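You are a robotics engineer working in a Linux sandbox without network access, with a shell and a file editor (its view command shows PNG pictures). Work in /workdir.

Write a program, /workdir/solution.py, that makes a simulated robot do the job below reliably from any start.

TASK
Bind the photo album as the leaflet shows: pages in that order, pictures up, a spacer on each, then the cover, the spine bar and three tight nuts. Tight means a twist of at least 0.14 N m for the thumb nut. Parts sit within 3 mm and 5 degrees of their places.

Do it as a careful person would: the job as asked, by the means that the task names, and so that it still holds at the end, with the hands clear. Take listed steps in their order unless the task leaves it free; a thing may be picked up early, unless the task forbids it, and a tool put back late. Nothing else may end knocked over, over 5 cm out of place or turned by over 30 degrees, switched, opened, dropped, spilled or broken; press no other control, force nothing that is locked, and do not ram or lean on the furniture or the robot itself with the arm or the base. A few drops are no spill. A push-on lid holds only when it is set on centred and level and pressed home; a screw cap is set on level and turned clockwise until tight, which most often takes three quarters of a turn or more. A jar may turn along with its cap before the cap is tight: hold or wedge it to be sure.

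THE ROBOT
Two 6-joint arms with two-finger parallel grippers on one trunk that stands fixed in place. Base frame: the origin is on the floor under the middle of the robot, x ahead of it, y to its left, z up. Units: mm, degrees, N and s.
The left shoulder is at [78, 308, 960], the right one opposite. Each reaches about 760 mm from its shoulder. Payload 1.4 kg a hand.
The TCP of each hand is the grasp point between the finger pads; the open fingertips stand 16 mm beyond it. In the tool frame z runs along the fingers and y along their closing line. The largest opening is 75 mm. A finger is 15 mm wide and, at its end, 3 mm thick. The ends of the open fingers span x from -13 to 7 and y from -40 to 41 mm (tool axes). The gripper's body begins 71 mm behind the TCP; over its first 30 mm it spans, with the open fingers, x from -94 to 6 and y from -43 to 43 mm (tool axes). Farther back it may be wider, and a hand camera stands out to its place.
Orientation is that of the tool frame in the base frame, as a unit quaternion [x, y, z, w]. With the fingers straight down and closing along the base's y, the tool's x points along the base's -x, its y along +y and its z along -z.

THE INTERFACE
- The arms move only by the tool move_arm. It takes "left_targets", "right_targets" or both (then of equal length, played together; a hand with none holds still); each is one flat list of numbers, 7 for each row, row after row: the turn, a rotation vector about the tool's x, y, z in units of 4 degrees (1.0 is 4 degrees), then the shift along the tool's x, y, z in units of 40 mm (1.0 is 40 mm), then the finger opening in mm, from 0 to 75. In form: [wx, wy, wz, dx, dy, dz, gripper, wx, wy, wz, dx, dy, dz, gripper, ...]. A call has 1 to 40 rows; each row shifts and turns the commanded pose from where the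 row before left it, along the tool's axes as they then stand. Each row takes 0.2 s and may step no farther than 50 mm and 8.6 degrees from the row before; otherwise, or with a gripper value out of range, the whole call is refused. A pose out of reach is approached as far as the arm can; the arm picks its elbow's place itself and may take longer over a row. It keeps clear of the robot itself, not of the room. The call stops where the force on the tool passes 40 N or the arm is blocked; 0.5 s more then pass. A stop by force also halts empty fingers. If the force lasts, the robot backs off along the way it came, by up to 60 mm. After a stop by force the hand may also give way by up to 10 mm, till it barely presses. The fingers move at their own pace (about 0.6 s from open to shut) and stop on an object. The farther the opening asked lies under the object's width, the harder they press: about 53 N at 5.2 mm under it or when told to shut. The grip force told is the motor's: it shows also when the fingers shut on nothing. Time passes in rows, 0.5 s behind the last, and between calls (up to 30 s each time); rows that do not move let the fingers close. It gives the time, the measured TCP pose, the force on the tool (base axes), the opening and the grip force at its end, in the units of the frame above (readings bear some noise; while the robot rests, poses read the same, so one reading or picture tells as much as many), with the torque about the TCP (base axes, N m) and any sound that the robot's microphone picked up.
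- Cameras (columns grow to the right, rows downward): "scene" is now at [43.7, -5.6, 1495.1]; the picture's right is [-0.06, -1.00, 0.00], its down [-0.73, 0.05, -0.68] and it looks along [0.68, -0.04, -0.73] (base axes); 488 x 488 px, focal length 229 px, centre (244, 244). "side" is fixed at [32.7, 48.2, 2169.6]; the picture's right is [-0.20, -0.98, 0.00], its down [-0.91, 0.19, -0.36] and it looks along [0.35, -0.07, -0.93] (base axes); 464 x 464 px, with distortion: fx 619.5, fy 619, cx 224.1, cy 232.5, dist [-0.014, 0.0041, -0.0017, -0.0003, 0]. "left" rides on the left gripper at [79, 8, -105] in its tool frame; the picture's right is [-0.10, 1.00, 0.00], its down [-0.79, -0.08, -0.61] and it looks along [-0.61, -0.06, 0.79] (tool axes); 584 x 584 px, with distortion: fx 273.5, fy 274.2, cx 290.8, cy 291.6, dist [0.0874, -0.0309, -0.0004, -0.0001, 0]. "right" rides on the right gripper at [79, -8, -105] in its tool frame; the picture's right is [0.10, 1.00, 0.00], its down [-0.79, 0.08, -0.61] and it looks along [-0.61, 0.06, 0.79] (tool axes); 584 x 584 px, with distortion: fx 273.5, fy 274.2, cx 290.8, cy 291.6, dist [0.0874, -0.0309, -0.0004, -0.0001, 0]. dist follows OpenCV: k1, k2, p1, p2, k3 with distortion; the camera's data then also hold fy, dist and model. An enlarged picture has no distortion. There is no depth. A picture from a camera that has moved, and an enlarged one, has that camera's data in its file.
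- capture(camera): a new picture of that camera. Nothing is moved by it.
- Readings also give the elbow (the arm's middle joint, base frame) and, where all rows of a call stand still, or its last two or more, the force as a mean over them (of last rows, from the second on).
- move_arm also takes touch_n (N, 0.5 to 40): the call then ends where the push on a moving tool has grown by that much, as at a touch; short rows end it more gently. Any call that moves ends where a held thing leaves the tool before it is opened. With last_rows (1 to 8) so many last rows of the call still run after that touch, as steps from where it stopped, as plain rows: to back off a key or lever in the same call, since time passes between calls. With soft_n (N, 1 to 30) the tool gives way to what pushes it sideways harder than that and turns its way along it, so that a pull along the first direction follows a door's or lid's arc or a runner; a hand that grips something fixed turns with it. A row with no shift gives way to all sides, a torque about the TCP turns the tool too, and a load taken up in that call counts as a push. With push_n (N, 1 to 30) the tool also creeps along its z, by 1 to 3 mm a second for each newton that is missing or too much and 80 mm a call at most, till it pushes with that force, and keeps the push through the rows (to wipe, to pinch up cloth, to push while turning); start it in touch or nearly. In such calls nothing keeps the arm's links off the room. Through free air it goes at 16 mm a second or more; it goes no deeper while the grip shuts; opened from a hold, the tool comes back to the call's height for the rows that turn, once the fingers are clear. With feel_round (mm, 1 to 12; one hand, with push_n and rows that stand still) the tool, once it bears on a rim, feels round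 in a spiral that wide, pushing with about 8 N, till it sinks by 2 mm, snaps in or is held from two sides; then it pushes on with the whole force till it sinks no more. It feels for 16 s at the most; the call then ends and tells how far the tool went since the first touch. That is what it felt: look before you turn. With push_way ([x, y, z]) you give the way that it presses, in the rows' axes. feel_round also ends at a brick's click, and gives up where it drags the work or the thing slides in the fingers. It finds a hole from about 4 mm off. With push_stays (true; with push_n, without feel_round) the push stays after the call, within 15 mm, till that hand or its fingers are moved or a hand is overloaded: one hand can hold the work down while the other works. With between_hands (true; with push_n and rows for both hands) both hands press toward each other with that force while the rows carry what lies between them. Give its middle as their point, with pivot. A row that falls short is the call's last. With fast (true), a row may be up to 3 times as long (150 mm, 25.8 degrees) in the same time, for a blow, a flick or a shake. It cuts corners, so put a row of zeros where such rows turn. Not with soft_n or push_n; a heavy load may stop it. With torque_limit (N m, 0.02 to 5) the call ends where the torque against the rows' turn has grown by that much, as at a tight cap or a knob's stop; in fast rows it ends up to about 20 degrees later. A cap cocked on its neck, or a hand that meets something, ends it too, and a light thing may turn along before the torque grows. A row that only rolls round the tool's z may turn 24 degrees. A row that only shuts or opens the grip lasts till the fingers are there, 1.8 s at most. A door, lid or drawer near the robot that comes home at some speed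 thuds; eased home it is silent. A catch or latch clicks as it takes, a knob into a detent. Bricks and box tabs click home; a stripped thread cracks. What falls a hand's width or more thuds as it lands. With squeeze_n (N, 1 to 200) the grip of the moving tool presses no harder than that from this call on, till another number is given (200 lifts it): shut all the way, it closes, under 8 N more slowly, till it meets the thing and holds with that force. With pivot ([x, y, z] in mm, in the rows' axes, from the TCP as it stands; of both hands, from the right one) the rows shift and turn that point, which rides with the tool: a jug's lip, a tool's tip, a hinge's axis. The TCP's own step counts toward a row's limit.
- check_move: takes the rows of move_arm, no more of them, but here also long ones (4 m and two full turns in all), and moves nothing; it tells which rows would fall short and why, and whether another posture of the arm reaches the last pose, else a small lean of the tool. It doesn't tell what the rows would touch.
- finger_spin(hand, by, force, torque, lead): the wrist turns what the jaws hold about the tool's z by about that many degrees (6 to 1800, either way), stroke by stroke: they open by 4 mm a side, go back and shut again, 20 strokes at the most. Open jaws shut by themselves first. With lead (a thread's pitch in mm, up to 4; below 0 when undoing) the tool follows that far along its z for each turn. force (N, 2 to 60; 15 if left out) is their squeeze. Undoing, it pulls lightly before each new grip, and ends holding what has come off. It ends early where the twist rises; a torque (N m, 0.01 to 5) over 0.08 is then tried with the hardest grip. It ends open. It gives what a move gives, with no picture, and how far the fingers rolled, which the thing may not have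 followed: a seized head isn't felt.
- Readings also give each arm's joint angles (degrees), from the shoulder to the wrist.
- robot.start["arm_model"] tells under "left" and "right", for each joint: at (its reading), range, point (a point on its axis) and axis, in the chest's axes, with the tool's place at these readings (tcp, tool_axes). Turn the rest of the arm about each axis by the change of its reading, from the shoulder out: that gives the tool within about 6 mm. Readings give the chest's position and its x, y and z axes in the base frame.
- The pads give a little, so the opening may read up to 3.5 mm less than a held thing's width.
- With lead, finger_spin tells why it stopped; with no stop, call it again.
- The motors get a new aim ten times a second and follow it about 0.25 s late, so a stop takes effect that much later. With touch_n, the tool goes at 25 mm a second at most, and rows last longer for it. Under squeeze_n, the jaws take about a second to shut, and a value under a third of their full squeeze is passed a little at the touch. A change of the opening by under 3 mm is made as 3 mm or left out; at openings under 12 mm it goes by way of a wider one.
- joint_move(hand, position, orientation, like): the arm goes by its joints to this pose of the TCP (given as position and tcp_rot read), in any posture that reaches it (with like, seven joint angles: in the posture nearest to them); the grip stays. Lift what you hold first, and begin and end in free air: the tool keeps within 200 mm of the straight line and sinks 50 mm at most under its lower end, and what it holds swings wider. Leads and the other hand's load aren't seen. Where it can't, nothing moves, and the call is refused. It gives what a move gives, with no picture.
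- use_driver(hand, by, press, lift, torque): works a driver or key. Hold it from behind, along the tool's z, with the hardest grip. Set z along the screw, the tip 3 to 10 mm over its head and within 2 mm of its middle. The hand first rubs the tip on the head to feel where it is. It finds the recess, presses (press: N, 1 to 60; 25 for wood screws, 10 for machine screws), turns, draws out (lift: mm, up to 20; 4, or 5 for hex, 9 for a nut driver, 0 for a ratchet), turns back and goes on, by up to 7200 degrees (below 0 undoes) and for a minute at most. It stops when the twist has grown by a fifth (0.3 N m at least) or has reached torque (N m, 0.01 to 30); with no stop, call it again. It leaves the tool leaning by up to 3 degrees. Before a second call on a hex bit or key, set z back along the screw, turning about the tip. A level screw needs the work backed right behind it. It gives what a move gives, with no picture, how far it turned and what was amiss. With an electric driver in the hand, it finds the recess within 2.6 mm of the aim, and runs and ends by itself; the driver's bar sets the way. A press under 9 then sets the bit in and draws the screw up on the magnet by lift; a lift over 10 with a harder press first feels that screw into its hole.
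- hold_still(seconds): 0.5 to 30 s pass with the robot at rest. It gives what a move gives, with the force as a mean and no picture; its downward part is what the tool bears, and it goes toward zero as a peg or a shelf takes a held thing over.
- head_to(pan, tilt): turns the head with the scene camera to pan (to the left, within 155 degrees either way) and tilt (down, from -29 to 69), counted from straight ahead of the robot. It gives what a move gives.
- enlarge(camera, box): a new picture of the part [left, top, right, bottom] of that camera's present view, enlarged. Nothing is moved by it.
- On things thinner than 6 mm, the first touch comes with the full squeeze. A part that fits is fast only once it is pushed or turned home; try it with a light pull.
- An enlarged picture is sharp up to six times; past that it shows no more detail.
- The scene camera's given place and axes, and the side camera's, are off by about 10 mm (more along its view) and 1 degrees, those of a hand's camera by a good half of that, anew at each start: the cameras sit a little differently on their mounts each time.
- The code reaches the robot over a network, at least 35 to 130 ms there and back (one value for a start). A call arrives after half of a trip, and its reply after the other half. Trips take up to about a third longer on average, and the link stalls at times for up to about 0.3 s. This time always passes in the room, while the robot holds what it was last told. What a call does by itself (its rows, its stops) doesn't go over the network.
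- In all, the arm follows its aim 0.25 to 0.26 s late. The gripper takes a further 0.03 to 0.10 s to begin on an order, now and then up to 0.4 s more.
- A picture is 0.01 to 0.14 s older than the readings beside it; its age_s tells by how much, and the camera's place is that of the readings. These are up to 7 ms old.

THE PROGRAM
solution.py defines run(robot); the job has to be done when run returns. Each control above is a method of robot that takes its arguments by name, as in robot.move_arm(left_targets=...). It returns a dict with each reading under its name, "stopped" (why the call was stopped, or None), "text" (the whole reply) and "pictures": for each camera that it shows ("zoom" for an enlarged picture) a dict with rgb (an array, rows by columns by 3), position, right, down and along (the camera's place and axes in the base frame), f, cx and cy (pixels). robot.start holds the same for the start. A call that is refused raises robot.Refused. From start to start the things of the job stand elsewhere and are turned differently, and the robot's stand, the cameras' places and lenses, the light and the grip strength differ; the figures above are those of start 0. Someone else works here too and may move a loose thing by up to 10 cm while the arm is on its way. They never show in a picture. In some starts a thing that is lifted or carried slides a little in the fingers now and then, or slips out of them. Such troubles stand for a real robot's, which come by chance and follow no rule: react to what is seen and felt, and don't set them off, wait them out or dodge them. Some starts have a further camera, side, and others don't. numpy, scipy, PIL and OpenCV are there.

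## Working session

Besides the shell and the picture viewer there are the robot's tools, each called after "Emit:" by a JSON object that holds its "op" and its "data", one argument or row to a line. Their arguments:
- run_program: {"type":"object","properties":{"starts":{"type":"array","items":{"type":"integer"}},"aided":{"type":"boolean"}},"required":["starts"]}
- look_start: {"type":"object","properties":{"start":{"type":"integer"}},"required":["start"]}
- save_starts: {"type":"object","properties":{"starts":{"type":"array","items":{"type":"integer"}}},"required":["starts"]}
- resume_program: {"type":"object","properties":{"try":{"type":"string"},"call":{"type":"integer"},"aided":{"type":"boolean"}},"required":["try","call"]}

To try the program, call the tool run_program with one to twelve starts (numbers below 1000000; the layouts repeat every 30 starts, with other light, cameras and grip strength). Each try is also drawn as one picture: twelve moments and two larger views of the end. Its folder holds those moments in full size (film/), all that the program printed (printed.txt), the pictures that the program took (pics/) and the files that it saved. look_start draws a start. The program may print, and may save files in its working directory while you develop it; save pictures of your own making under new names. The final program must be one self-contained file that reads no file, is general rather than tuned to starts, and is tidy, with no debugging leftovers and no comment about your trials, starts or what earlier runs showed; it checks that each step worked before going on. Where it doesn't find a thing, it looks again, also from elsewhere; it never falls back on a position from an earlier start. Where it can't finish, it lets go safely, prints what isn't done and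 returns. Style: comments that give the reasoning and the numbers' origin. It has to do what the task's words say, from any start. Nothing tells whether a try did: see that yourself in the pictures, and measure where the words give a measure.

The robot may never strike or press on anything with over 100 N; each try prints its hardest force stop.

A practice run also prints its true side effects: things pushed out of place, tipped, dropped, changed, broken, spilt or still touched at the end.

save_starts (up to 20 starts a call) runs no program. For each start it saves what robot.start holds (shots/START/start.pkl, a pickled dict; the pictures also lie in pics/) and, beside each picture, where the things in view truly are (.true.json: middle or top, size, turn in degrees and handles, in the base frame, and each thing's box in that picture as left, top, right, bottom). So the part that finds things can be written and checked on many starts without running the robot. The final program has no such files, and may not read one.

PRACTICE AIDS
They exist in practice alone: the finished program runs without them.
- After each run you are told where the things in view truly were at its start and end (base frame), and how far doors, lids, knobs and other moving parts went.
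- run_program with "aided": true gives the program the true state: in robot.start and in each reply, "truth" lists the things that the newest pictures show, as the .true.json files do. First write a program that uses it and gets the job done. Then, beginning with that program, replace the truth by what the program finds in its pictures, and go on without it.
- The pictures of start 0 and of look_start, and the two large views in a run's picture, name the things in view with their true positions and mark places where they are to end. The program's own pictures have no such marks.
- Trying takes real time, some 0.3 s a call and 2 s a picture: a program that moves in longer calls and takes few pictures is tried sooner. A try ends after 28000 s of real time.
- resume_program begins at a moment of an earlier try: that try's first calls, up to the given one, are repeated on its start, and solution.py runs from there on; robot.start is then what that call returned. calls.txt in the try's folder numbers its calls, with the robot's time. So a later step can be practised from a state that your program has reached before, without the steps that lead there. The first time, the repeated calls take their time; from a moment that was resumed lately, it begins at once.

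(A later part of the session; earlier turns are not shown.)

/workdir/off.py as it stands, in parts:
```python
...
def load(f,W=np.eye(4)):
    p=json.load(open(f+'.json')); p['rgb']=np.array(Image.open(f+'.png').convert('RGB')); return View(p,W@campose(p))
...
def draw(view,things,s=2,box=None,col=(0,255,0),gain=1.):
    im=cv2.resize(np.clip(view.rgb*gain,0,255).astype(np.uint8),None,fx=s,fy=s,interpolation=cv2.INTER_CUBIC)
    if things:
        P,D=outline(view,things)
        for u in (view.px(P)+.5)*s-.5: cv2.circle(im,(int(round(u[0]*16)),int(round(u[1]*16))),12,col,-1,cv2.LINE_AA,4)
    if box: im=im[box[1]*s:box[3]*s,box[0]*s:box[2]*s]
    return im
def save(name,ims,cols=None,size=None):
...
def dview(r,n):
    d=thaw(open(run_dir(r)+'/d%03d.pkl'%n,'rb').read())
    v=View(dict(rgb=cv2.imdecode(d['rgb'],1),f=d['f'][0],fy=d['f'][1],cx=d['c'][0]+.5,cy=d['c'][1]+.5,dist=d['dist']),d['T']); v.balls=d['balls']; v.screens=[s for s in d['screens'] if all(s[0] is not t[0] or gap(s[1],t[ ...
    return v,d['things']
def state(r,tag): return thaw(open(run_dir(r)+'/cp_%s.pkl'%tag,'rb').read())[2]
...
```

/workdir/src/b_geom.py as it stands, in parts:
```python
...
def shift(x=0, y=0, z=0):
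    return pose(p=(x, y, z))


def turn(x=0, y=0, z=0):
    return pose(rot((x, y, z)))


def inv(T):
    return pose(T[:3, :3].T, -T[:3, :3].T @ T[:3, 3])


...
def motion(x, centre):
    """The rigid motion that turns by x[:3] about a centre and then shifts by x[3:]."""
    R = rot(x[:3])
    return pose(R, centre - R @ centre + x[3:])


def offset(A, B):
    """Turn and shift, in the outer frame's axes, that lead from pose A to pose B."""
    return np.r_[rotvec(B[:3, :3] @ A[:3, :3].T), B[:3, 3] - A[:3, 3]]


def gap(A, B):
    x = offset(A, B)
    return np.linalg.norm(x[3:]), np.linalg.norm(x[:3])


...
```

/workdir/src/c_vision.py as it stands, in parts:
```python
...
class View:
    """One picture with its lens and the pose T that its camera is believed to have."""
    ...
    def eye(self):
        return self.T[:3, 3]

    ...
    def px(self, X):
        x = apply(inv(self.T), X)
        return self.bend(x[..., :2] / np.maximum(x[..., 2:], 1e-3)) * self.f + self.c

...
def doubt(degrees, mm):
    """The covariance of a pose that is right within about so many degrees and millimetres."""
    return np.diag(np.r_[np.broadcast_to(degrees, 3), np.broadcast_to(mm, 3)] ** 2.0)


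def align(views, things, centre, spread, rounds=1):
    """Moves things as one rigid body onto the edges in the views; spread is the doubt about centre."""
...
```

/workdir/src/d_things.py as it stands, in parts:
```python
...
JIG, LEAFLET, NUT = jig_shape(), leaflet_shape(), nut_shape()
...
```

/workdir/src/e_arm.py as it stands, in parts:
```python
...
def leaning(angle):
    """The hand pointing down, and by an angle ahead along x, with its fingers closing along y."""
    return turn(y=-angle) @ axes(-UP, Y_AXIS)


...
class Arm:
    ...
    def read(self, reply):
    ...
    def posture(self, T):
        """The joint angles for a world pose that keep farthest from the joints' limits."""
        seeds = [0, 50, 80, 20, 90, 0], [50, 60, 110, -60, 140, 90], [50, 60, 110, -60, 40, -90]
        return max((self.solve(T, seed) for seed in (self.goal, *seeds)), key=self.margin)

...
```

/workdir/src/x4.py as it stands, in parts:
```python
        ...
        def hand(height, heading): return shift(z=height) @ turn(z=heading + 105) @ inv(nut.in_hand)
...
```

```bash
cd /workdir; cat src/h_stack.py src/i_nuts.py src/dev.py src/x2.py src/x3.py src/x1.py src/x4.py
```

```text
# ---------------------------------------------------------------- stacking
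# The left hand puts all parts on the posts. From the front no hand gets low enough, as the wrist
# would meet the robot's base plate; so it comes from the left and holds a sheet by its side edge.
# The right hand draws each sheet from the rack by its fore-edge and hands it over.

FORE_EDGE = shift(-121, -50, 2.5) @ turn(z=-26) @ axes(X_AXIS, UP)
MEETING = shift(600, 0, 1080) @ turn(z=46)      # in the base frame; both arms are far from their limits


class Way(NamedTuple):
    """How a part goes down the posts: the hand's pose on it, its own slant, and the opening that lets it go."""
    grip: np.ndarray
    slant: np.ndarray
    opening: float
    retreat: np.ndarray      # the hand's last move, in the tool's axes

    def at(self, height):
        """The part's pose with its lowest hole at this height."""
        return shift(z=height - apply(self.slant, POSTS)[:, 2].min()) @ self.slant


def ways(part):
    """The ways to hold a part, the plainest first; a slant spares the wrist, but narrows the holes."""
    if part.shape in (SPACER, BAR):
        # By the long edges, with the fingertips between the rails; a lean of 35 degrees makes them the lowest point.
        grips = [shift(0, -24, part.thickness + 8) @ turn(z=90) @ turn(x=-roll) @ leaning(35) for roll in (0, 6, 12)]
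        return [Way(grip, turn(z=180), 33, shift(*grip[2, :3] * 45)) for grip in grips]
    slants = [(0, 2), (4, 2), (4, 3), (6, 3.5)] + [(9, 3.5), (12, 4)] * (part.shape is PAGE)
    return [Way(shift(x, 77, 2.5) @ turn(z=swing) @ axes(X_AXIS, -UP), turn(x=roll) @ turn(y=tilt), 14, shift(z=-35))
            for tilt, roll in slants for x in (-35, -24) for swing in (-66, -72, -78)]


def best_way(bench, part):
    """The plainest way that keeps the left arm well within its limits and off the things round the jig."""
    arm = bench.left
    clearance = bench.surroundings(arm, but=[part])

    def merit(way):
        low = way.at(max(bench.height, 25)) @ way.grip
        q = arm.posture(low)
        path = [q] + [arm.solve(T, q) for T in (way.at(TIP + 15) @ way.grip, low @ way.retreat)]
        margin = min(map(arm.margin, path))
        return min(margin, 8) if margin < 0 else min(margin, 8, clearance(q, way.opening) + 6)

    way = max(ways(part), key=merit)
    log('way', part.name, way.grip[:3, 3], round(heading(way.grip)), rotvec(way.slant[:3, :3]), round(merit(way), 1))  # dev
    return way


def grasp(arm, part, grip, approach, squeeze):
    """Brings the open fingers along a straight approach to their place on a part, and shuts them."""
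    target = part.T @ grip
    near = shift(*approach * 0.55) @ target
    arm.line(near)
    arm.home_in(near, within=1.5)
    arm.line(target, step=8)
    arm.home_in(target, within=1.2)
    log('at grasp', offset(target, arm.hand), arm.force)  # dev
    arm.set_grip(0, squeeze_n=squeeze)
    log('shut', arm.opening, arm.reply[arm.side + '_grip_force'], offset(target, arm.hand), arm.force)  # dev


def fetch(bench, arm, part, grip):
    sheet = arm is bench.right
    approach = -50 * (part.T @ grip)[:3, 2] if sheet else 50 * UP
    arm.grip = 26.0 if sheet else 37.0
    neighbours = [other for other in bench.parts if other not in bench.stack and gap(other.T, part.T)[0] < 100]
    bench.travel(arm, shift(*approach) @ part.T @ grip)
    view = bench.look(arm, apply(part.T, part.shape.skin()), margin=40)
    bench.locate([view], neighbours, arm.doubt() + doubt(0.5, 3), centre=arm.hand[:3, 3], rounds=2)
    bench.locate([view], [part], doubt(0.4, 1))
    grasp(arm, part, grip, approach, 200 if sheet else 15)
    arm.take(part)
    if sheet:
        # Up past the dividers, then swung forward in its own plane till it is over the other sheets' tabs.
        swung = part.T @ motion(np.r_[0, 0, -40, 0, 0, 0], grip[:3, 3])
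        rise = PAGE_TOPS + 35 - apply(swung, part.shape.skin())[:, 2].min()
        arm.line(shift(-30, 0, 70) @ arm.hand, shift(-60, 0, rise) @ swung @ inv(part.in_hand), step=10)
    else:
        arm.line(shift(*approach) @ arm.hand, step=10)
    log('lifted', arm.opening, arm.force)  # dev


def hand_over(bench, part, way):
    giver, taker = bench.right, bench.left
    bench.travel(giver, giver.base @ MEETING @ inv(part.in_hand))
    scene = bench.look(points=apply(part.T, part.shape.skin()), margin=30)
    bench.locate([scene], [part], giver.doubt() + doubt((1, 1, 3), 3), centre=giver.hand[:3, 3], rounds=3)
    approach = -50 * (part.T @ way.grip)[:3, 2]
    taker.grip = 30.0
    bench.travel(taker, shift(*approach) @ part.T @ way.grip)
    own = bench.look(taker, apply(part.T, part.shape.skin()), margin=10)
    bench.locate([own], [part], taker.doubt() + doubt(0.4, 2), centre=taker.hand[:3, 3], rounds=2)
    grasp(taker, part, way.grip, approach, 200)
    giver.held = None
    giver.set_grip(30)
    taker.refresh()
    taker.take(part)
    giver.line(giver.hand @ shift(z=-50))
    bench.park(giver)


def measure(bench, arm, spread):
    part = arm.held
    own = bench.look(arm, np.vstack([JIG.skin(), apply(part.T, part.shape.skin())]), margin=5)
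    bench.fix(arm, own)
    scene = bench.look(points=apply(part.T, part.shape.skin()), margin=25)
    return bench.locate([own, scene], [part], spread, centre=arm.hand[:3, 3], rounds=2)


def work_in(arm, part, way):
    """Bears lightly on the posts' tips and steers the holes over them until all three have sunk in.

    The arm gives about 4 mm to a newton, so an aim 5 mm too deep is a light push, under which the
    part still slides on the tips. The aim wanders a little, as the measurement may be 0.5 mm off."""
    push = np.zeros(6)
    arm.rebase()
    for k in range(16):
        heights = apply(part.T, POSTS)[:, 2]
        log('   in', k, offset(way.at(heights.min()), part.T), heights, arm.force)  # dev
        if heights.max() < TIP - 4:
            return True
        place = way.at(min(heights.min(), TIP) - 5)
        wander = 0.25 * np.sqrt(k) * np.array([0, 0, 0, np.cos(2.4 * k), np.sin(2.4 * k), 0])
        if k:
            push += (offset(part.T, place) + wander) * (0, 0, 0.7, 0.9, 0.9, 0)
            push = np.clip(push, -8, 8) * (1, 1, 0.9, 1, 1, 1)
        arm.line(motion(push, place[:3, 3]) @ place @ inv(part.in_hand), step=20)
    return False


def thread(bench, part, way):
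    arm = bench.left

    def hand(height):
        return way.at(height) @ inv(part.in_hand)

    def report(tag):  # dev
        log(tag, 'holes', (apply(part.T, POSTS) - apply(way.at(0), POSTS) * (1, 1, 0)).ravel(), 'F', arm.force, 'q', arm.q.round(), 'open', arm.opening)  # dev

    bench.travel(arm, hand(TIP + 28))
    measure(bench, arm, doubt(1.5, 3))
    report('high')  # dev
    for attempt in range(4):
        # On a steady way down no joint turns back, so their friction keeps its sense.
        for height in (16, 8):
            arm.rebase()
            arm.line(hand(TIP + height), step=20)
        measure(bench, arm, doubt(0.4, 1))
        report('hover')  # dev
        if apply(part.T, POSTS)[:, 2].min() > TIP + 5:
            arm.rebase()
            arm.line(hand(TIP + 3), step=20)
        work_in(arm, part, way)
        measure(bench, arm, doubt(1, 2))
        report('seen')  # dev
        height = apply(part.T, POSTS)[:, 2].min()
        if apply(part.T, POSTS)[:, 2].max() < TIP - 2.5:
            break
        arm.line(hand(TIP + 25), step=6)
    else:
        raise Trouble(f'the {part.name} does not go on the posts')
    # The part is let go as low as the fingers and the arm allow, and slides down the rest.
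    clearance = bench.surroundings(arm, but=[part])
    while height > bench.height + 4:
        q = arm.solve(hand(height - 2))
        if min(arm.margin(q), arm.margin(arm.solve(hand(height - 2) @ way.retreat))) < 2 or clearance(q, way.opening) < 2:
            break
        height -= 2
    arm.line(hand(height), step=7)
    report('low %d' % height)  # dev
    arm.set_grip(way.opening)
    arm.held, part.T = None, shift(z=bench.height)
    bench.stack.append(part)
    arm.line(arm.hand @ way.retreat, step=8)


def seated(bench, part):
    scene = bench.look(points=apply(part.T, part.shape.skin()), margin=25)
    log('placed', part.name, presence([scene], [part.thing]))  # dev
    bench.locate([scene], [part], doubt((2, 2, 0.4), (0.4, 0.4, 4)), centre=part.T[:3, 3], rounds=2)


def stack(bench, part):
    way = best_way(bench, part)
    if part.shape in (PAGE, COVER):
        bench.park(bench.left)
        fetch(bench, bench.right, part, FORE_EDGE)
        hand_over(bench, part, way)
    else:
        fetch(bench, bench.left, part, way.grip)
    thread(bench, part, way)
    bench.park(bench.left)
    seated(bench, part)


# ---------------------------------------------------------------- the nuts
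# No hand can stand upright over the posts, so it leans and goes round the nut, stroke by stroke.

def nut_grip(lean, roll=0, pad=(-1, 0, 12)):
    """The hand's pose on a nut, with the point `pad` between the fingers in the middle of its head."""
    return shift(z=10) @ leaning(lean) @ turn(z=roll) @ inv(shift(*pad))


SCREWING = nut_grip(40)      # at this lean the fingers' far edge is upright and clears the other nuts
# With the camera on top, the fingertips reach under the album's fore-edge; a roll spares the wrist.
CARRYING = [SCREWING, nut_grip(20), nut_grip(0), nut_grip(0, 180), nut_grip(20, 180),
            *(nut_grip(lean, roll, pad) for pad in ((-1, 0, 12), (3, 0, 14))
              for lean, roll in ((30, 180), (42, 180), (42, 165), (42, 195), (40, 15), (40, -15)))]
ASTRIDE = 30.0               # the opening that leaves 5 mm on either side of a nut
AMPLE = 8.0                  # the merit of a reach that leaves nothing to be wished for


class Reach(NamedTuple):
    """A way for a hand to a nut that stands on a level face."""
    merit: float
    arm: Arm = None
    grip: np.ndarray = None
    angle: float = 0.0               # the hand's heading
    approach: np.ndarray = None      # from the nut to where the hand begins its straight way
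    posture: np.ndarray = None       # the joint angles there


def ease(arm, q):
    """The arm's margin, in which a stretched elbow counts too: it makes the hand's height unsteady."""
    return -99.0 if q is None else min(arm.margin(q), (q[2] - 20) / 3)


def best_reach(bench, arms, nut, place, grips):
    """The plainest way to a nut at a place that keeps within the arm's limits and off other things."""
    best = Reach(-99.0)
    rooms = {arm: bench.surroundings(arm, but=[nut]) for arm in arms}
    for grip, arm in itertools.product(grips, arms):
        hands = {angle: shift(*place) @ turn(z=angle) @ grip for angle in range(-165, 181, 15)}
        postures = {angle: arm.posture(hand) for angle, hand in hands.items()}
        for angle, q in sorted(postures.items(), key=lambda item: -ease(arm, item[1])):
            for approach in (45 * UP, rot((0, 0, angle)) @ (-45, 0, 10)):
                if min(ease(arm, q), AMPLE) <= best.merit:
                    break
                path = arm.trace([shift(*approach * s) @ hands[angle] for s in (0, 0.2, 0.45, 0.7, 1)], q)
                merit = path and min(AMPLE, *(min(ease(arm, q), 2 * rooms[arm](q, ASTRIDE) + 5) for q in path))
                if path and merit > best.merit:
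                    best = Reach(merit, arm, grip, angle, approach, path[-1])
        if best.merit >= AMPLE:
            break
    return best

import builtins, pickle, io, time, traceback, base64, os
np.set_printoptions(precision=2, suppress=True, linewidth=200)
_LOG = open("log.txt", "w"); _N = [0]; _CALLS = [0]; _DUMP = [1]; _T0 = time.time()
def log(*a):
    builtins.print(*a, file=_LOG, flush=True)
def dump(tag, view, things=()):
    _N[0] += 1
    log('    #', _N[0], tag)
    if _DUMP[0]:
        d = dict(rgb=cv2.imencode('.jpg', view.rgb, [cv2.IMWRITE_JPEG_QUALITY, 97, cv2.IMWRITE_JPEG_SAMPLING_FACTOR, cv2.IMWRITE_JPEG_SAMPLING_FACTOR_444])[1], f=view.f, c=view.c, dist=view.dist, T=view.T, balls=view.balls, screens=view.screens, things=list(things), tag=tag)
        open('d%03d.pkl' % _N[0], 'wb').write(freeze(d))
class Proxy:
    def __init__(s, robot): s.r = robot; s.start = robot.start; s.Refused = robot.Refused
    def __getattr__(s, name):
        def call(**kw):
            _CALLS[0] += 1
            s.last = getattr(s.r, name)(**kw)
            return s.last
        return call
def freeze(obj):
    names = {id(v): k for k, v in globals().items() if isinstance(v, (Shape, type)) and getattr(v, '__module__', None) == Shape.__module__}
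    class P(pickle.Pickler):
        def persistent_id(s, o):
            if isinstance(o, Proxy): return 'robot'
            if isinstance(o, Camera): return 'camera ' + o.name
            return names.get(id(o))
    b = io.BytesIO(); P(b).dump(obj); return b.getvalue()
def thaw(data, robot=None):
    class U(pickle.Unpickler):
        def persistent_load(s, k):
            if k == 'robot': return robot
            if k.startswith('camera '): return None
            return globals()[k]
    return U(io.BytesIO(data)).load()
def checkpoint(tag, *state):
    log('CHECKPOINT', tag, 'call', _CALLS[0], 'real', round(time.time() - _T0))
    b = state[0]
    for a in b.arms: a.reply = {k: v for k, v in a.reply.items() if k not in ('pictures', 'truth')}
    lenses = {n: (c.lens.f, c.lens.c, c.lens.dist, c.lens.size) for n, c in b.cameras.items()}
    open('cp_%s.pkl' % tag, 'wb').write(freeze((_CALLS[0], lenses, state)))
def restore(robot):
    _CALLS[0], lenses, state = thaw(base64.b64decode(RESUME), robot)
    b = state[0]
    for n, (f, c, dist, size) in lenses.items():
        cam = Camera.__new__(Camera); cam.robot, cam.name = robot, n
        cam.lens = View(dict(rgb=np.zeros((size, size, 3), np.uint8), f=f[0], fy=f[1], cx=c[0] + .5, cy=c[1] + .5, dist=dist), np.eye(4))
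        b.cameras[n] = cam
    return state
def run(robot):
    robot = Proxy(robot)
    try:
        bench = Bench(robot)
        order = survey(bench)
        for arm in bench.arms:
            calibrate(bench, arm)
            log(arm.state)
            bench.park(arm)
        checkpoint('ready', bench, order)
        for k, part in enumerate(order):
            stack(bench, part)
            checkpoint('p%d' % (k + 1), bench, order)
    except Exception:
        log(traceback.format_exc())
def run(robot):
    robot = Proxy(robot)
    try:
        bench, order = restore(robot)
        for k, part in list(enumerate(order))[len(bench.stack):UPTO]:
            stack(bench, part)
            checkpoint('p%d' % (k + 1), bench, order)
    except Exception:
        log(traceback.format_exc())
UPTO = 14
def run(robot):
    robot = Proxy(robot)
    try:
        t = time.time()
        bench = Bench(robot)
        order = survey(bench)
        tiles = [bench.look(points=apply(bench.left.base, (410, y, 750)), margin=270) for y in (-360, 40, 440)]
        for v in tiles: dump('tile', v)
        for nut in find_nuts(bench, tiles)[:4]:
            bench.parts.append(nut)
            bench.locate([bench.look(points=nut.middle, margin=30)], [nut], doubt(0.01, (2.5, 2.5, 0.1)))
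            log('NUT', nut.T[:2, 3])
        checkpoint('seen', bench, order)
        log('wall', t, time.time())
    except Exception:
        log(traceback.format_exc())
def nut_grip(heading, lean=40):
    return shift(z=10) @ turn(z=heading) @ leaning(lean) @ shift(1, 0, -12)
def truth(robot):
    return [(t['centre'], t['yaw'], t['tilt']) + tuple((k, v) for k, v in t.items() if k not in ('name', 'centre', 'yaw', 'tilt', 'size', 'foot_top_z', 'box')) for t in robot.last.get('truth', []) if 'nut' in t['name']][:1]
def run(robot):
    robot = Proxy(robot)
    try:
        bench, order = restore(robot)
        arm = bench.left
        nut = Part('nut', NUT, shift(-216, 91, TABLE)); bench.parts.append(nut)
        G = nut_grip(-105)
        arm.grip = 38
        bench.travel(arm, shift(z=40) @ nut.T @ G)
        bench.locate([bench.look(arm, nut.middle, margin=22)], [nut], doubt((.3, .3, .01), (4, 4, 2)), rounds=3)
        grasp(arm, nut, G, 40 * UP, 20)
        bench.locate([bench.look(arm, nut.middle, margin=18)], [nut], doubt((1, 1, .01), 4), rounds=2)
        arm.take(nut)
        arm.line(shift(z=50) @ arm.hand)
        def hand(height, heading): return shift(z=height) @ turn(z=heading + 105) @ inv(nut.in_hand)
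        def report(tag): log(tag, nut.T[:3, 3], 'F', arm.force, 'T', arm.torque, arm.opening, arm.reply['left_grip_force'], truth(robot), [l for l in arm.reply['text'].splitlines() if 'sound' in l or 'hear' in l])
        A, B = 15, -85
        bench.travel(arm, hand(TIP + 20, A))
        for h in (20, 7):
            arm.rebase(); arm.line(hand(TIP + h, A), step=20)
            own = bench.look(arm, np.vstack([POSTS + (0, 0, 70), POSTS]), margin=15)
            bench.fix(arm, own)
            own = bench.look(arm, nut.middle, margin=18)
            bench.locate([own], [nut], doubt((1, 1, .01), 1.5), rounds=2)
            report('hover')
        along = rot((0, 0, A))[:, 0]
        for k, s in enumerate((0, 0, 1, -1, 2, -2, 0, 3, -3)):
            for h in (9, 2.5, -5)[k == 0:]:
                arm.rebase(); arm.line(shift(*s * along) @ hand(TIP + h, A), step=20)
                report('peck %d %d' % (s, h))
            if nut.T[2, 3] < TIP - 2: break
        arm.line(hand(TIP - 9, A), step=20); report('deeper')
        dump('nut', bench.look(arm, (0, 0, 50), margin=18), [nut.thing])
        report('seated')
        z = nut.T[2, 3]
        for k in range(34):
            arm.line(*[hand(z - (3 if k < 3 else 0.3), a) for a in np.linspace(A, B, 14)[1:]], step=40, spin=7.9, torque_limit=0.25)
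            report('stroke %d' % k)
            if arm.reply['stopped']: log(arm.reply['text'])
            arm.set_grip(28)
            arm.held = None
            h = heading(nut.T @ turn(z=-105))
            arm.line(*[hand(z, a) for a in np.linspace(h, A, 14)[1:]], step=40, spin=7.9)
            arm.rebase(); arm.line(hand(z, A))
            if k < 4 or k % 4 == 0:
                bench.fix(arm, bench.look(arm, np.vstack([POSTS + (0, 0, 70), POSTS]), margin=15))
                nut.T = shift(z=z)
                bench.locate([bench.look(arm, (0, 0, z + 5), margin=18)], [nut], doubt((1, 1, .01), 1.5), rounds=2)
                z = nut.T[2, 3]
                report('open')
                if z < 30 or truth(robot)[0][0][2] < 800: break
            else: z -= 0.28
            arm.set_grip(0, squeeze_n=20)
            arm.held = nut; arm.carry_load()
        arm.set_grip(30); arm.held = None; arm.line(shift(z=40) @ arm.hand); bench.park(arm)
        dump('scene', bench.look(points=(0, 0, 50), margin=25))
    except Exception:
        log(traceback.format_exc())
```

```bash
cd /workdir; cat off.py t2.py lg sh.py ed.py; ls runs | tail -20; ls runs/021_start6 | head -30
```

```text
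import json, sys, pickle, itertools, time, numpy as np, cv2
from scipy.spatial.transform import Rotation
from scipy.optimize import least_squares
from scipy import ndimage
from typing import NamedTuple
from PIL import Image, ImageDraw
import os
log=print
def dump(*a,**k): pass
for _f in sorted(os.listdir('/workdir/src')):
    if _f[1]=='_' and _f[0] in 'abcdefghij': exec(compile(open('/workdir/src/'+_f).read(),_f,'exec'))
np.set_printoptions(precision=2, suppress=True, linewidth=200)
def campose(p): return pose(Rotation.from_matrix(np.c_[p['right'], p['down'], p['along']]).as_matrix(), p['position'])
def load(f,W=np.eye(4)):
    p=json.load(open(f+'.json')); p['rgb']=np.array(Image.open(f+'.png').convert('RGB')); return View(p,W@campose(p))
def recview(d,W=np.eye(4)):
    return View(dict(rgb=d['rgb'],f=d['f'],fy=d['fy'],cx=d['c'][0],cy=d['c'][1],dist=d['dist']),W@d['T'])
def draw(view,things,s=2,box=None,col=(0,255,0),gain=1.):
    im=cv2.resize(np.clip(view.rgb*gain,0,255).astype(np.uint8),None,fx=s,fy=s,interpolation=cv2.INTER_CUBIC)
    if things:
        P,D=outline(view,things)
        for u in (view.px(P)+.5)*s-.5: cv2.circle(im,(int(round(u[0]*16)),int(round(u[1]*16))),12,col,-1,cv2.LINE_AA,4)
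    if box: im=im[box[1]*s:box[3]*s,box[0]*s:box[2]*s]
    return im
def save(name,ims,cols=None,size=None):
    if not isinstance(ims,list): ims=[ims]
    if size: ims=[cv2.resize(i,None,fx=size/max(i.shape[:2]),fy=size/max(i.shape[:2]),interpolation=cv2.INTER_AREA) for i in ims]
    cols=cols or len(ims); h=max(i.shape[0] for i in ims); w=max(i.shape[1] for i in ims)
    W=np.zeros((h*-(-len(ims)//cols),w*cols,3),np.uint8)
    for k,i in enumerate(ims):
        if i.ndim==2: i=np.dstack([i]*3)
        W[k//cols*h:k//cols*h+i.shape[0],k%cols*w:k%cols*w+i.shape[1]]=i
    Image.fromarray(W).save('/workdir/v/'+name+'.png')
_s=open('/workdir/src/dev.py').read()
import io,base64,glob
exec(_s[_s.index('class Proxy'):_s.index('def checkpoint')])
def run_dir(r): return sorted(glob.glob('/workdir/runs/%s*'%r))[0]
def dview(r,n):
    d=thaw(open(run_dir(r)+'/d%03d.pkl'%n,'rb').read())
    v=View(dict(rgb=cv2.imdecode(d['rgb'],1),f=d['f'][0],fy=d['f'][1],cx=d['c'][0]+.5,cy=d['c'][1]+.5,dist=d['dist']),d['T']); v.balls=d['balls']; v.screens=[s for s in d['screens'] if all(s[0] is not t[0] or gap(s[1],t[1])[0]>12 for t in d['things'])]
    return v,d['things']
def state(r,tag): return thaw(open(run_dir(r)+'/cp_%s.pkl'%tag,'rb').read())[2]
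def culprit(bench,arm,q,but=()):
    B=arm.balls(q); out=[]
    for p in (*bench.fixtures.values(),*bench.parts):
        if p is arm.held or p in but: continue
        for sp in p.shape.boxes:
            P=apply(inv(p.T),B[:,:3]); o=np.maximum(sp[:,0]-P,P-sp[:,1]); d=np.linalg.norm(np.maximum(o,0),axis=1)+np.minimum(o.max(1),0)-B[:,3]
            out.append((round(d.min(),1),p.name,int(d.argmin())-len(B),B[d.argmin()].round()))
    return sorted(out,key=lambda t:t[0])[:3]
exec(open('/workdir/off.py').read())
bench, order = state('021','ready')
B={a.side:a.base.copy() for a in bench.arms}
def station(X,y0):
    for a in bench.arms: a.base=shift(470-X,10-y0,0)@B[a.side]; a.q=a.goal=PARKED
    bench.fixtures['trunk'].T=bench.left.base
bench.fixtures.pop('leaflet')
def full_stack():
    h=0
    for p in order: p.T=shift(z=h); h+=p.thickness; bench.stack.append(p)
#!/bin/bash
# lg [run-prefix] : log without dump lines
d=$(ls -d /workdir/runs/$1* | tail -1); echo $d; awk '/^    # /{printf " #%s",$2; next}{printf "\n%s",$0}END{print ""}' $d/log.txt
"""sh.py RUN size cols n1 n2 ... : overlays of dumped views -> v/m.png ; negative n = without overlay"""
exec(open('/workdir/off.py').read())
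ims=[]
for n in map(int,sys.argv[4:]):
    v,th=dview(sys.argv[1],abs(n)); im=draw(v,th if n>0 else [],2,gain=min(2.2,215/np.percentile(v.rgb,99)))
    cv2.putText(im,str(abs(n)),(8,40),0,1.3,(255,255,0),3); ims.append(im)
save('m',ims,int(sys.argv[3]),int(sys.argv[2]))
def sub(f,a,b):
    f='/workdir/src/'+f; s=open(f).read(); assert s.count(a)==1,(f,s.count(a),a); open(f,'w').write(s.replace(a,b,1))
015_start6
016_start1
017_start1
018_start6
019_start6
020_start6
021_start6
022_start6
023_start6
024_start6
025_start6
026_start6
027_start6
028_start6
029_start6
030_start38
030_start41
030_start43
030_start45
031_start38
calls.txt
cp_p1.pkl
cp_p10.pkl
cp_p2.pkl
cp_p3.pkl
cp_p4.pkl
cp_p5.pkl
cp_p6.pkl
cp_p7.pkl
cp_p8.pkl
cp_p9.pkl
cp_ready.pkl
d001.pkl
d002.pkl
d003.pkl
d004.pkl
d005.pkl
d006.pkl
d007.pkl
d008.pkl
d009.pkl
d010.pkl
d011.pkl
d012.pkl
d013.pkl
d014.pkl
d015.pkl
d016.pkl
d017.pkl
d018.pkl
```

View /workdir/start0/pics/000_scene.png

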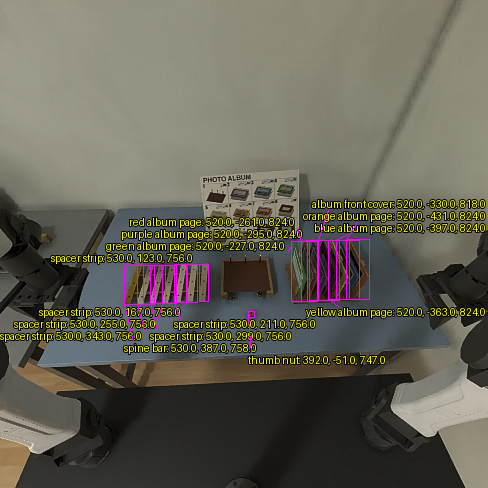

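```bash
cd /workdir; ./lg 031 | cut -c1-220 | head -40; cat src/x6.py; ls runs/031_start38
```

```text
/workdir/runs/031_start38

mount left 0.81 [ 0.26 -0.42  0.1   0.12  7.94  1.  ] #1
  fix left 0.27 [-0.07 -0.93 -0.02  7.08 10.28 11.71] [0.95 0.79 0.42 2.8  3.09 1.99] #2
  fix left 0.3 [-0.89 -4.2   0.64 20.97  4.71 20.18] [1.22 1.2  0.84 4.6  6.62 5.97] #3
  fix left 0.31 [ 0.47 -0.85  0.41  7.35 13.13 11.33] [0.92 1.41 0.74 3.13 2.96 1.96] #4
-75 (np.float64(-75.97111877531381), array([ 35.05,  17.88, 140.55, -23.35,  59.68, -29.23]), array([-189.23,  170.06,   35.82]), 50)
  fix left 0.68 [ -2.92  -4.93  -2.68   6.24 -25.82  14.59] [0.16 0.47 0.08 0.62 0.51 0.4 ] #5 #6
-45 (np.float64(-20.990466807852457), array([ 41.74,  15.18, 148.54, -31.52,  88.29,  -0.49]), array([-251.68,  143.01,   35.82]), 50)
  fix left 0.62 [-0.17 -0.1  -0.01 -0.94  0.82  0.96] [0.14 0.42 0.09 0.67 0.25 0.37] #7 #8
-15 (np.float64(8.66008303467575), array([ 50.33,  32.97, 118.47,   6.19, 107.32,  33.34]), array([-282.72,   45.82,   35.14]), 30)
  fix left 0.65 [-0.25  0.36  0.17  0.86  0.12 -3.21] [0.08 0.13 0.13 0.33 0.28 0.2 ] #9 #10
15 (np.float64(15.651768753635395), array([ 48.94,  31.74, 118.16,  18.84, 117.47,  61.95]), array([-290.52,   23.32,   35.14]), 30)
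  fix left 0.69 [-0.03 -0.05 -0.   -0.14 -0.08 -0.56] [0.08 0.13 0.15 0.49 0.4  0.25] #11 #12
def run(robot):
    robot = Proxy(robot)
    try:
        bench, order = restore(robot)
        arm = bench.left
        calibrate(bench, arm)
        room = bench.surroundings(arm)
        done = 0
        for h in (-75, -45, -15, 15):
            best = None
            for lean in (20, 30, 40, 50):
                for x in (-150, -170):
                    for y in (-40, 0, 40):
                        for z in (-15, 0, 15, 30, 50):
                            T = shift(x, y, z) @ turn(z=h) @ leaning(lean)
                            eye = (T @ arm.mount)[:3, 3]
                            depth = -129 + 35.5 * (-129 - eye[0]) / max(eye[2] + 4.5, 1)
                            if best and depth < best[0]: continue
                            q = arm.posture(T)
                            if arm.margin(q) > 4 and room(q, 75) > 8: best = depth, q, eye, lean
            log(h, best)
            if best:
                bench.travel(arm, best[1])
                view = bench.look(arm, [(-137, -95, -40), (-137, 95, -40), (-60, 0, 0)], margin=15)
                bench.fix(arm, view)
                dump('low', view, [(JIG, np.eye(4)), (NUT, shift(-99, 8, TABLE))])
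    except Exception:
        log(traceback.format_exc())
calls.txt
d001.pkl
d002.pkl
d003.pkl
d004.pkl
d005.pkl
d006.pkl
d007.pkl
d008.pkl
d009.pkl
d010.pkl
d011.pkl
d012.pkl
film
film.png
log.txt
pics
printed.txt
solution.py
```

```bash
cd /workdir; rm -f v/m.png; python sh.py 031 520 3 1 2 3 4 5 7
```

```text
(no output)
```

View /workdir/v/m.png

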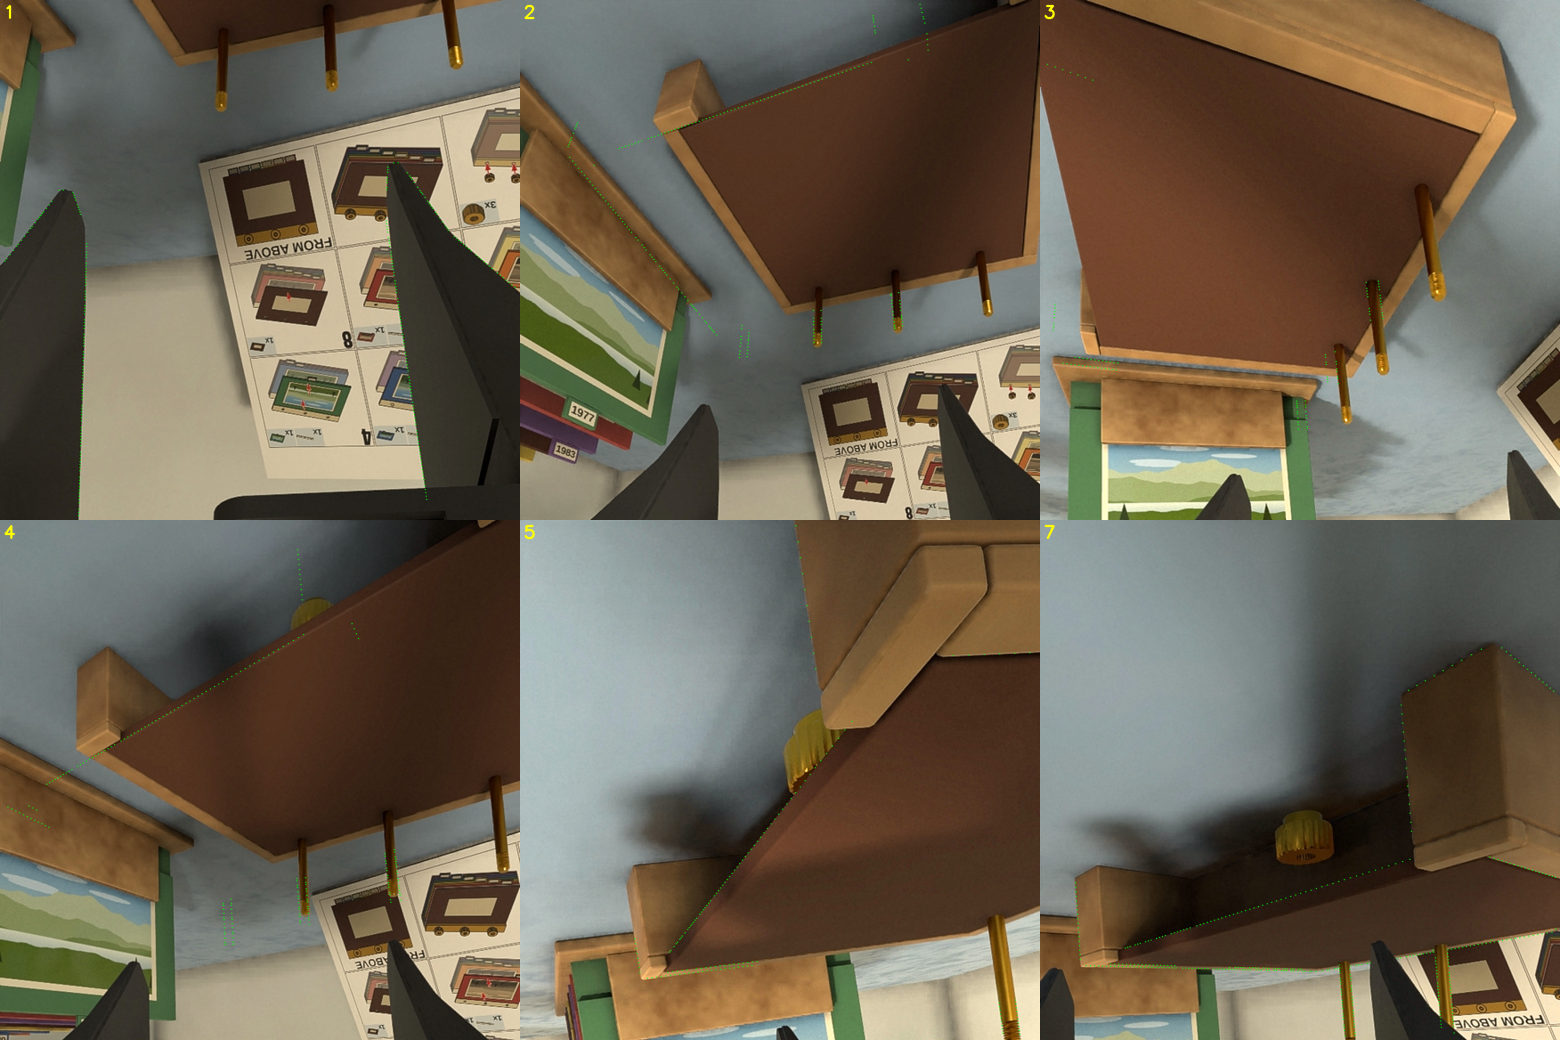

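```bash
cd /workdir; cat > t.py <<'EOF'
exec(open('/workdir/off.py').read())
bench, order = state('030_start38','seen')
arm=bench.left
T=shift(-130,30,170)@turn(z=-10)@leaning(25)
arm.q=arm.goal=arm.posture(T)
S=arm.doubt(); print(np.diag(S)**.5)
v,_=dview('031',2); print(v.f,v.size)
def shrink(v,k):
    rgb=cv2.resize(v.rgb,None,fx=k,fy=k,interpolation=cv2.INTER_AREA); k=rgb.shape[0]/v.size
    w=View(dict(rgb=rgb,f=v.f[0]*k,fy=v.f[1]*k,cx=(v.c[0]+.5)*k,cy=(v.c[1]+.5)*k,dist=v.dist),v.T); w.balls=v.balls; w.screens=v.screens; return w
c=arm.hand[:3,3]
for k in (1,.75,.5):
    w=shrink(v,k)
    for infl in (1,2):
        t=time.time(); fit=align([w],[(JIG,np.eye(4))],c,S*infl,rounds=3); print(k,infl,round(fit.quality,2),offset(arm.hand,inv(fit.move)@arm.hand),round(time.time()-t,1))
EOF
python t.py
```

```text
[ 2.44  2.45  1.82 18.34 16.34 15.27]
[485.4 485.4] 584
1 1 0.28 [-0.33 -1.42 -0.21  6.39 11.32  9.83] 0.3
1 2 0.34 [ 0.09 -0.98 -1.    7.05 11.88 12.82] 0.5
0.75 1 0.74 [ -3.47  -3.7   -2.74   3.84 -34.07   5.28] 0.4
0.75 2 0.74 [ -3.63  -3.8   -2.81   3.58 -33.46   5.23] 0.2
0.5 1 0.77 [ -3.24  -3.57  -2.63   4.23 -34.96   5.33] 0.1
0.5 2 0.78 [ -3.54  -3.69  -2.77   3.92 -33.83   5.21] 0.1
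```

```bash
cd /workdir; cat >> t.py <<'EOF'
w=shrink(v,.5625); fit=align([w],[(JIG,np.eye(4))],c,S,rounds=3); T0=inv(fit.move)@w.T
rs=np.random.default_rng(1)
for infl in (1,2):
  for scale in (1,1.5):
    ok=0; bad=[]
    rs=np.random.default_rng(1)
    for i in range(40):
        e=np.linalg.cholesky(S)@rs.normal(size=6)*scale
        w.T=motion(e,c)@T0
        fit=align([w],[(JIG,np.eye(4))],c,S*infl,rounds=3)
        g=gap(inv(fit.move)@w.T,T0)
        if g[0]<5: ok+=1
        else: bad.append((round(fit.quality,2),round(g[0])))
    print(infl,scale,ok,bad)
EOF
python t.py | tail -4
```

```text
1 1 29 [(np.float64(0.74), 14), (np.float64(0.74), 8), (np.float64(0.7), 8), (np.float64(0.76), 8), (np.float64(0.82), 7), (np.float64(0.28), 24), (np.float64(0.7), 22), (np.float64(0.72), 7), (np.float64(0.65), 27), (np.float64(0.72), 8), (np.float64(0.78), 6)]
1 1.5 23 [(0.0, 62), (np.float64(0.11), 41), (np.float64(0.67), 22), (np.float64(0.74), 13), (np.float64(0.7), 12), (np.float64(0.74), 12), (0.0, 11), (np.float64(0.33), 37), (np.float64(0.72), 6), (np.float64(0.23), 34), (np.float64(0.72), 11), (np.float64(0.51), 50), (np.float64(0.73), 8), (np.float64(0.22), 69), (np.float64(0.77), 6), (np.float64(0.73), 14), (np.float64(0.77), 6)]
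2 1 30 [(np.float64(0.75), 13), (np.float64(0.74), 6), (np.float64(0.71), 8), (np.float64(0.77), 6), (np.float64(0.82), 6), (np.float64(0.19), 34), (np.float64(0.76), 9), (np.float64(0.72), 7), (np.float64(0.69), 12), (np.float64(0.72), 6)]
2 1.5 27 [(0.0, 62), (np.float64(0.37), 8), (np.float64(0.73), 21), (np.float64(0.75), 11), (np.float64(0.73), 11), (np.float64(0.76), 9), (0.0, 9), (np.float64(0.33), 35), (np.float64(0.67), 25), (np.float64(0.74), 7), (np.float64(0.69), 12), (np.float64(0.73), 8), (np.float64(0.73), 13)]
```

```bash
cd /workdir; ./lg 021 | cut -c1-150 | sed -n 12,40p; python -c "
import pickle,numpy as np
d=pickle.load(open('nuts_all.pkl','rb'))
for k,(s,n) in sorted(d.items()): print(k,s,[tuple(int(round(v)) for v in p) for p in n])"
```

```text
  locate page [0.65] [-0.47 -0.   -0.13  0.11  0.36 -0.01] [0.29 0.1  0.21 0.48 0.37 0.2 ] #9
  locate page [0.77] [-0.37 -0.01 -0.1  -0.02  0.07 -0.01] [0.25 0.1  0.2  0.45 0.34 0.2 ] #10
  locate page [0.79] [-0.27  0.   -0.11  0.06 -0.08 -0.  ] [0.25 0.1  0.18 0.48 0.32 0.2 ] #11
  locate page [0.68] [ 0.5  -0.   -0.1   0.05 -0.49  0.01] [0.28 0.1  0.2  0.58 0.36 0.2 ] #12
  locate page [0.79] [-0.19  0.   -0.15  0.05 -0.37  0.  ] [0.24 0.1  0.17 0.55 0.31 0.2 ] #13
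  locate page [0.75] [-0.29 -0.   -0.12 -0.06 -0.33 -0.  ] [0.24 0.1  0.17 0.61 0.3  0.2 ] #14
  locate page [0.64] [-0.28  0.   -0.07 -0.01 -0.48  0.  ] [0.22 0.1  0.16 0.65 0.26 0.2 ] #15
  locate page [0.53] [-0.31  0.06  0.05  4.04  1.7  -0.56] [0.11 0.2  0.09 0.37 0.23 0.44] #16
  locate page [0.77] [-0.37 -0.   -0.07  0.05  0.23 -0.01] [0.25 0.1  0.2  0.45 0.34 0.2 ] #17
  locate page [0.78] [-0.28  0.   -0.07  0.11  0.07 -0.01] [0.25 0.1  0.18 0.48 0.33 0.2 ] #18
  locate page [0.67] [ 0.46  0.   -0.07  0.08 -0.42  0.01] [0.29 0.1  0.2  0.59 0.37 0.2 ] #19
  locate page [0.79] [-0.18  0.   -0.1   0.06 -0.27  0.  ] [0.23 0.1  0.17 0.55 0.31 0.2 ] #20
  locate page [0.75] [-0.26  0.   -0.08 -0.08 -0.25 -0.  ] [0.24 0.1  0.18 0.61 0.3  0.2 ] #21
  locate page [0.75] [-0.31  0.   -0.03 -0.   -0.47  0.  ] [0.23 0.1  0.16 0.65 0.28 0.2 ] #22
  locate page [0.18] [ 1.23  0.    0.08 -0.06 -1.    0.01] [0.57 0.1  0.27 0.93 0.68 0.2 ] #23
  locate page [0.49] [-0.31  0.09  0.11  2.31  1.76 -0.55] [0.1  0.19 0.1  0.37 0.25 0.44] #24
  locate page [0.01] [ 0.06 -0.   -0.   -0.   -0.02  0.  ] [0.84 0.1  0.3  1.   0.88 0.2 ] #25
  locate page [0.65] [-0.45 -0.   -0.11  0.13  0.34 -0.01] [0.29 0.1  0.21 0.48 0.37 0.2 ] #26
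  locate page [0.78] [-0.33 -0.   -0.09  0.    0.03 -0.01] [0.25 0.1  0.2  0.45 0.34 0.2 ] #27
  locate page [0.79] [-0.24  0.   -0.1   0.08 -0.12 -0.  ] [0.25 0.1  0.18 0.48 0.32 0.2 ] #28
  locate page [0.67] [ 0.62  0.   -0.09 -0.05 -0.43  0.  ] [0.29 0.1  0.2  0.59 0.37 0.2 ] #29
  locate page [0.79] [-0.15  0.   -0.12  0.07 -0.41  0.01] [0.24 0.1  0.17 0.55 0.31 0.2 ] #30
  locate page [0.67] [-0.07  0.   -0.04 -0.12 -0.16 -0.  ] [0.19 0.1  0.17 0.61 0.23 0.2 ] #31
[('page', array([4.72, 4.3 , 3.81], dtype=float32)), ('page', array([4.  , 4.2 , 4.47], dtype=float32)), ('page', array([4.8 , 4.65, 3.91], dtype=floa
  locate leaflet [0.59] [-0.22  0.6  -0.99  5.65  3.63  1.01] [0.11 0.21 0.14 0.36 0.14 0.28] #33
leaflet 0.93 [106.17  42.5  -36.13] 5 [3 1 5 2 0 4] [0.04 0.06 0.07 0.04 0.11 0.13] [1.4  1.45 1.85 0.93 0.93 1.13]
mount left 0.8 [-0.16  0.16  0.09 -3.94  4.9   4.9 ] #34
  fix left 0.71 [ -0.09   1.01  -0.27   8.87  -4.47 -11.86] [0.17 0.12 0.09 0.35 0.65 0.36] #35
  fix left 0.61 [-0.38 -0.1  -0.1   0.73 -0.15  1.5 ] [0.34 0.22 0.09 0.61 0.85 0.57] #36
0 (520, -40) [(-202, -11), (-125, -48), (-136, 52)]
1 (420, -40) [(-156, 107), (-139, 50), (-290, 285)]
2 (420, 10) [(-192, 203), (-164, 91), (-232, 300)]
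3 (420, -90) [(-247, 333), (-63, 483), (-122, 482)]
4 (420, -40) [(-189, -58), (-125, 14), (-246, 392)]
5 (520, 60) [(-252, 132), (-197, 50), (-200, -10)]
6 (470, 10) [(-216, 91), (-160, -7), (-52, 500)]
7 (470, -40) [(-237, 215), (-234, -82), (-138, -28)]
8 (420, 10) [(-246, 242), (-198, 301), (-99, 8)]
9 (470, 60) [(-295, 348), (-178, 304), (-190, -70)]
10 (420, -40) [(-240, 35), (-218, 304), (-182, 43)]
11 (520, 60) [(-227, 254), (-114, -3), (-117, -135)]
12 (470, 60) [(-172, 16), (-107, 107), (-257, 247)]
13 (520, 110) [(-140, 38), (-134, -29), (-289, 81)]
14 (470, -40) [(-214, 102), (-207, -100), (-194, 374)]
15 (470, -40) [(-196, 341), (39, 40), (-225, 129)]
16 (470, 110) [(-219, -106), (-128, 3), (-148, 501)]
17 (520, 10) [(-238, 129), (-193, 283), (-292, 237)]
18 (470, 60) [(-273, 68), (-177, 9), (-281, 213)]
19 (470, 110) [(-228, -72), (-158, 69), (-254, 262)]
20 (520, -40) [(-247, -2), (-203, 183), (61, 418)]
21 (470, 60) [(-239, 376), (-143, 3), (-137, 103)]
22 (520, -40) [(-266, 273), (-123, -49), (-225, 251)]
23 (420, 60) [(-290, 232), (-228, -14)]
24 (470, 60) [(-285, 227), (-124, 55), (-242, 131)]
25 (470, 60) [(-184, 76), (-155, -30), (-234, 286)]
26 (520, -40) [(-191, 151), (-151, 94), (-225, 64)]
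27 (470, 10) [(-273, -8), (61, 458), (-205, 34)]
28 (520, 110) [(-177, -53), (-168, 518)]
29 (470, -40) [(-282, 53), (-236, -15), (-158, 9)]
```

```bash
cd /workdir; ./lg 021 | cut -c1-130 | sed -n 46,62p; cat > t.py <<'EOF'
exec(open('/workdir/off.py').read())
ims=[]
for n in map(int,sys.argv[2:]):
    v,th=dview(sys.argv[1],n)
    im=draw(v,[],2,gain=2.0)
    for b in v.balls:
        d=(b[:3]-v.eye)@v.T[:3,2]
        if d>40 and b[3]<40:
            u=(v.px(b[:3])+.5)*2; cv2.circle(im,tuple(int(x) for x in u),int(2*b[3]*v.f[0]/d),(0,255,0),1,cv2.LINE_AA)
    ims.append(im)
save('m',ims,2,800)
EOF
```

```text
  fix right 0.73 [-0.05  0.12  0.26  2.68  0.8  -1.88] [0.09 0.08 0.07 0.21 0.25 0.26] #41
[ -0.7   -0.2    0.12  17.52  -7.15 -12.76   0.06   0.36  -0.29   4.43   0.89  -0.59  -0.02   0.47   0.6    0.11  -0.28   0.05  -0
CHECKPOINT ready call 44 real 73
way page [-35.   77.    2.5] -168 [2. 0. 0.] 8
  locate page [0.46] [-0.53 -0.12 -0.09 -1.74 -1.91  0.79] [0.13 0.17 0.05 0.37 0.13 0.13] #42
  locate page [0.49] [-0.01  0.04  0.06  0.07  0.07  0.14] [0.36 0.39 0.08 0.96 0.44 0.8 ] #43
at grasp [ 0.04 -0.05  0.04  0.03  0.37  0.36] [6.  1.3 1.1]
shut 4.3 58.9 [ 0.03 -0.28  0.08  0.98 -0.2   0.31] [0.4 0.1 1.2]
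lifted 4.3 [2.8 0.  0.4]
  locate page [0.78] [ 0.59  0.04  0.14  2.03  0.56 -1.57] [0.11 0.18 0.14 1.23 0.16 0.99] #44
  locate page [0.67] [-0.01  0.49  0.13  1.12 -1.03  1.63] [0.07 0.1  0.35 1.15 1.02 0.23] #45
at grasp [ 0.14  0.11  0.26  0.97 -0.04 -0.24] [-3.9  1.   1.2]
shut 4.3 59.1 [ 0.08  0.14  0.32  0.8   0.02 -0.54] [ 0.3 -1.   1. ]
  fix left 0.68 [ 0.05  0.09 -0.34  0.91 -0.26  1.68] [0.3  0.38 0.23 0.94 0.66 0.48] #46
  locate page [0.59 0.73] [ 0.14 -0.04  0.53 -1.01  2.91 -0.67] [0.06 0.08 0.11 0.18 0.15 0.1 ] #47 #48
high holes [-0.56  5.15 72.2  -0.95  5.11 74.48 -1.33  5.06 76.76] F [-2.5 -0.2  0.1] q [  6.  59. 104. -71.  19.  84.] open 4.3
  fix left 0.72 [-0.2  -0.25  0.06 -0.62  0.91 -0.44] [0.06 0.1  0.14 0.4  0.17 0.14] #49
```

```bash
cd /workdir; rm -f v/m.png; python t.py 021 44 45
```

```text
(no output)
```

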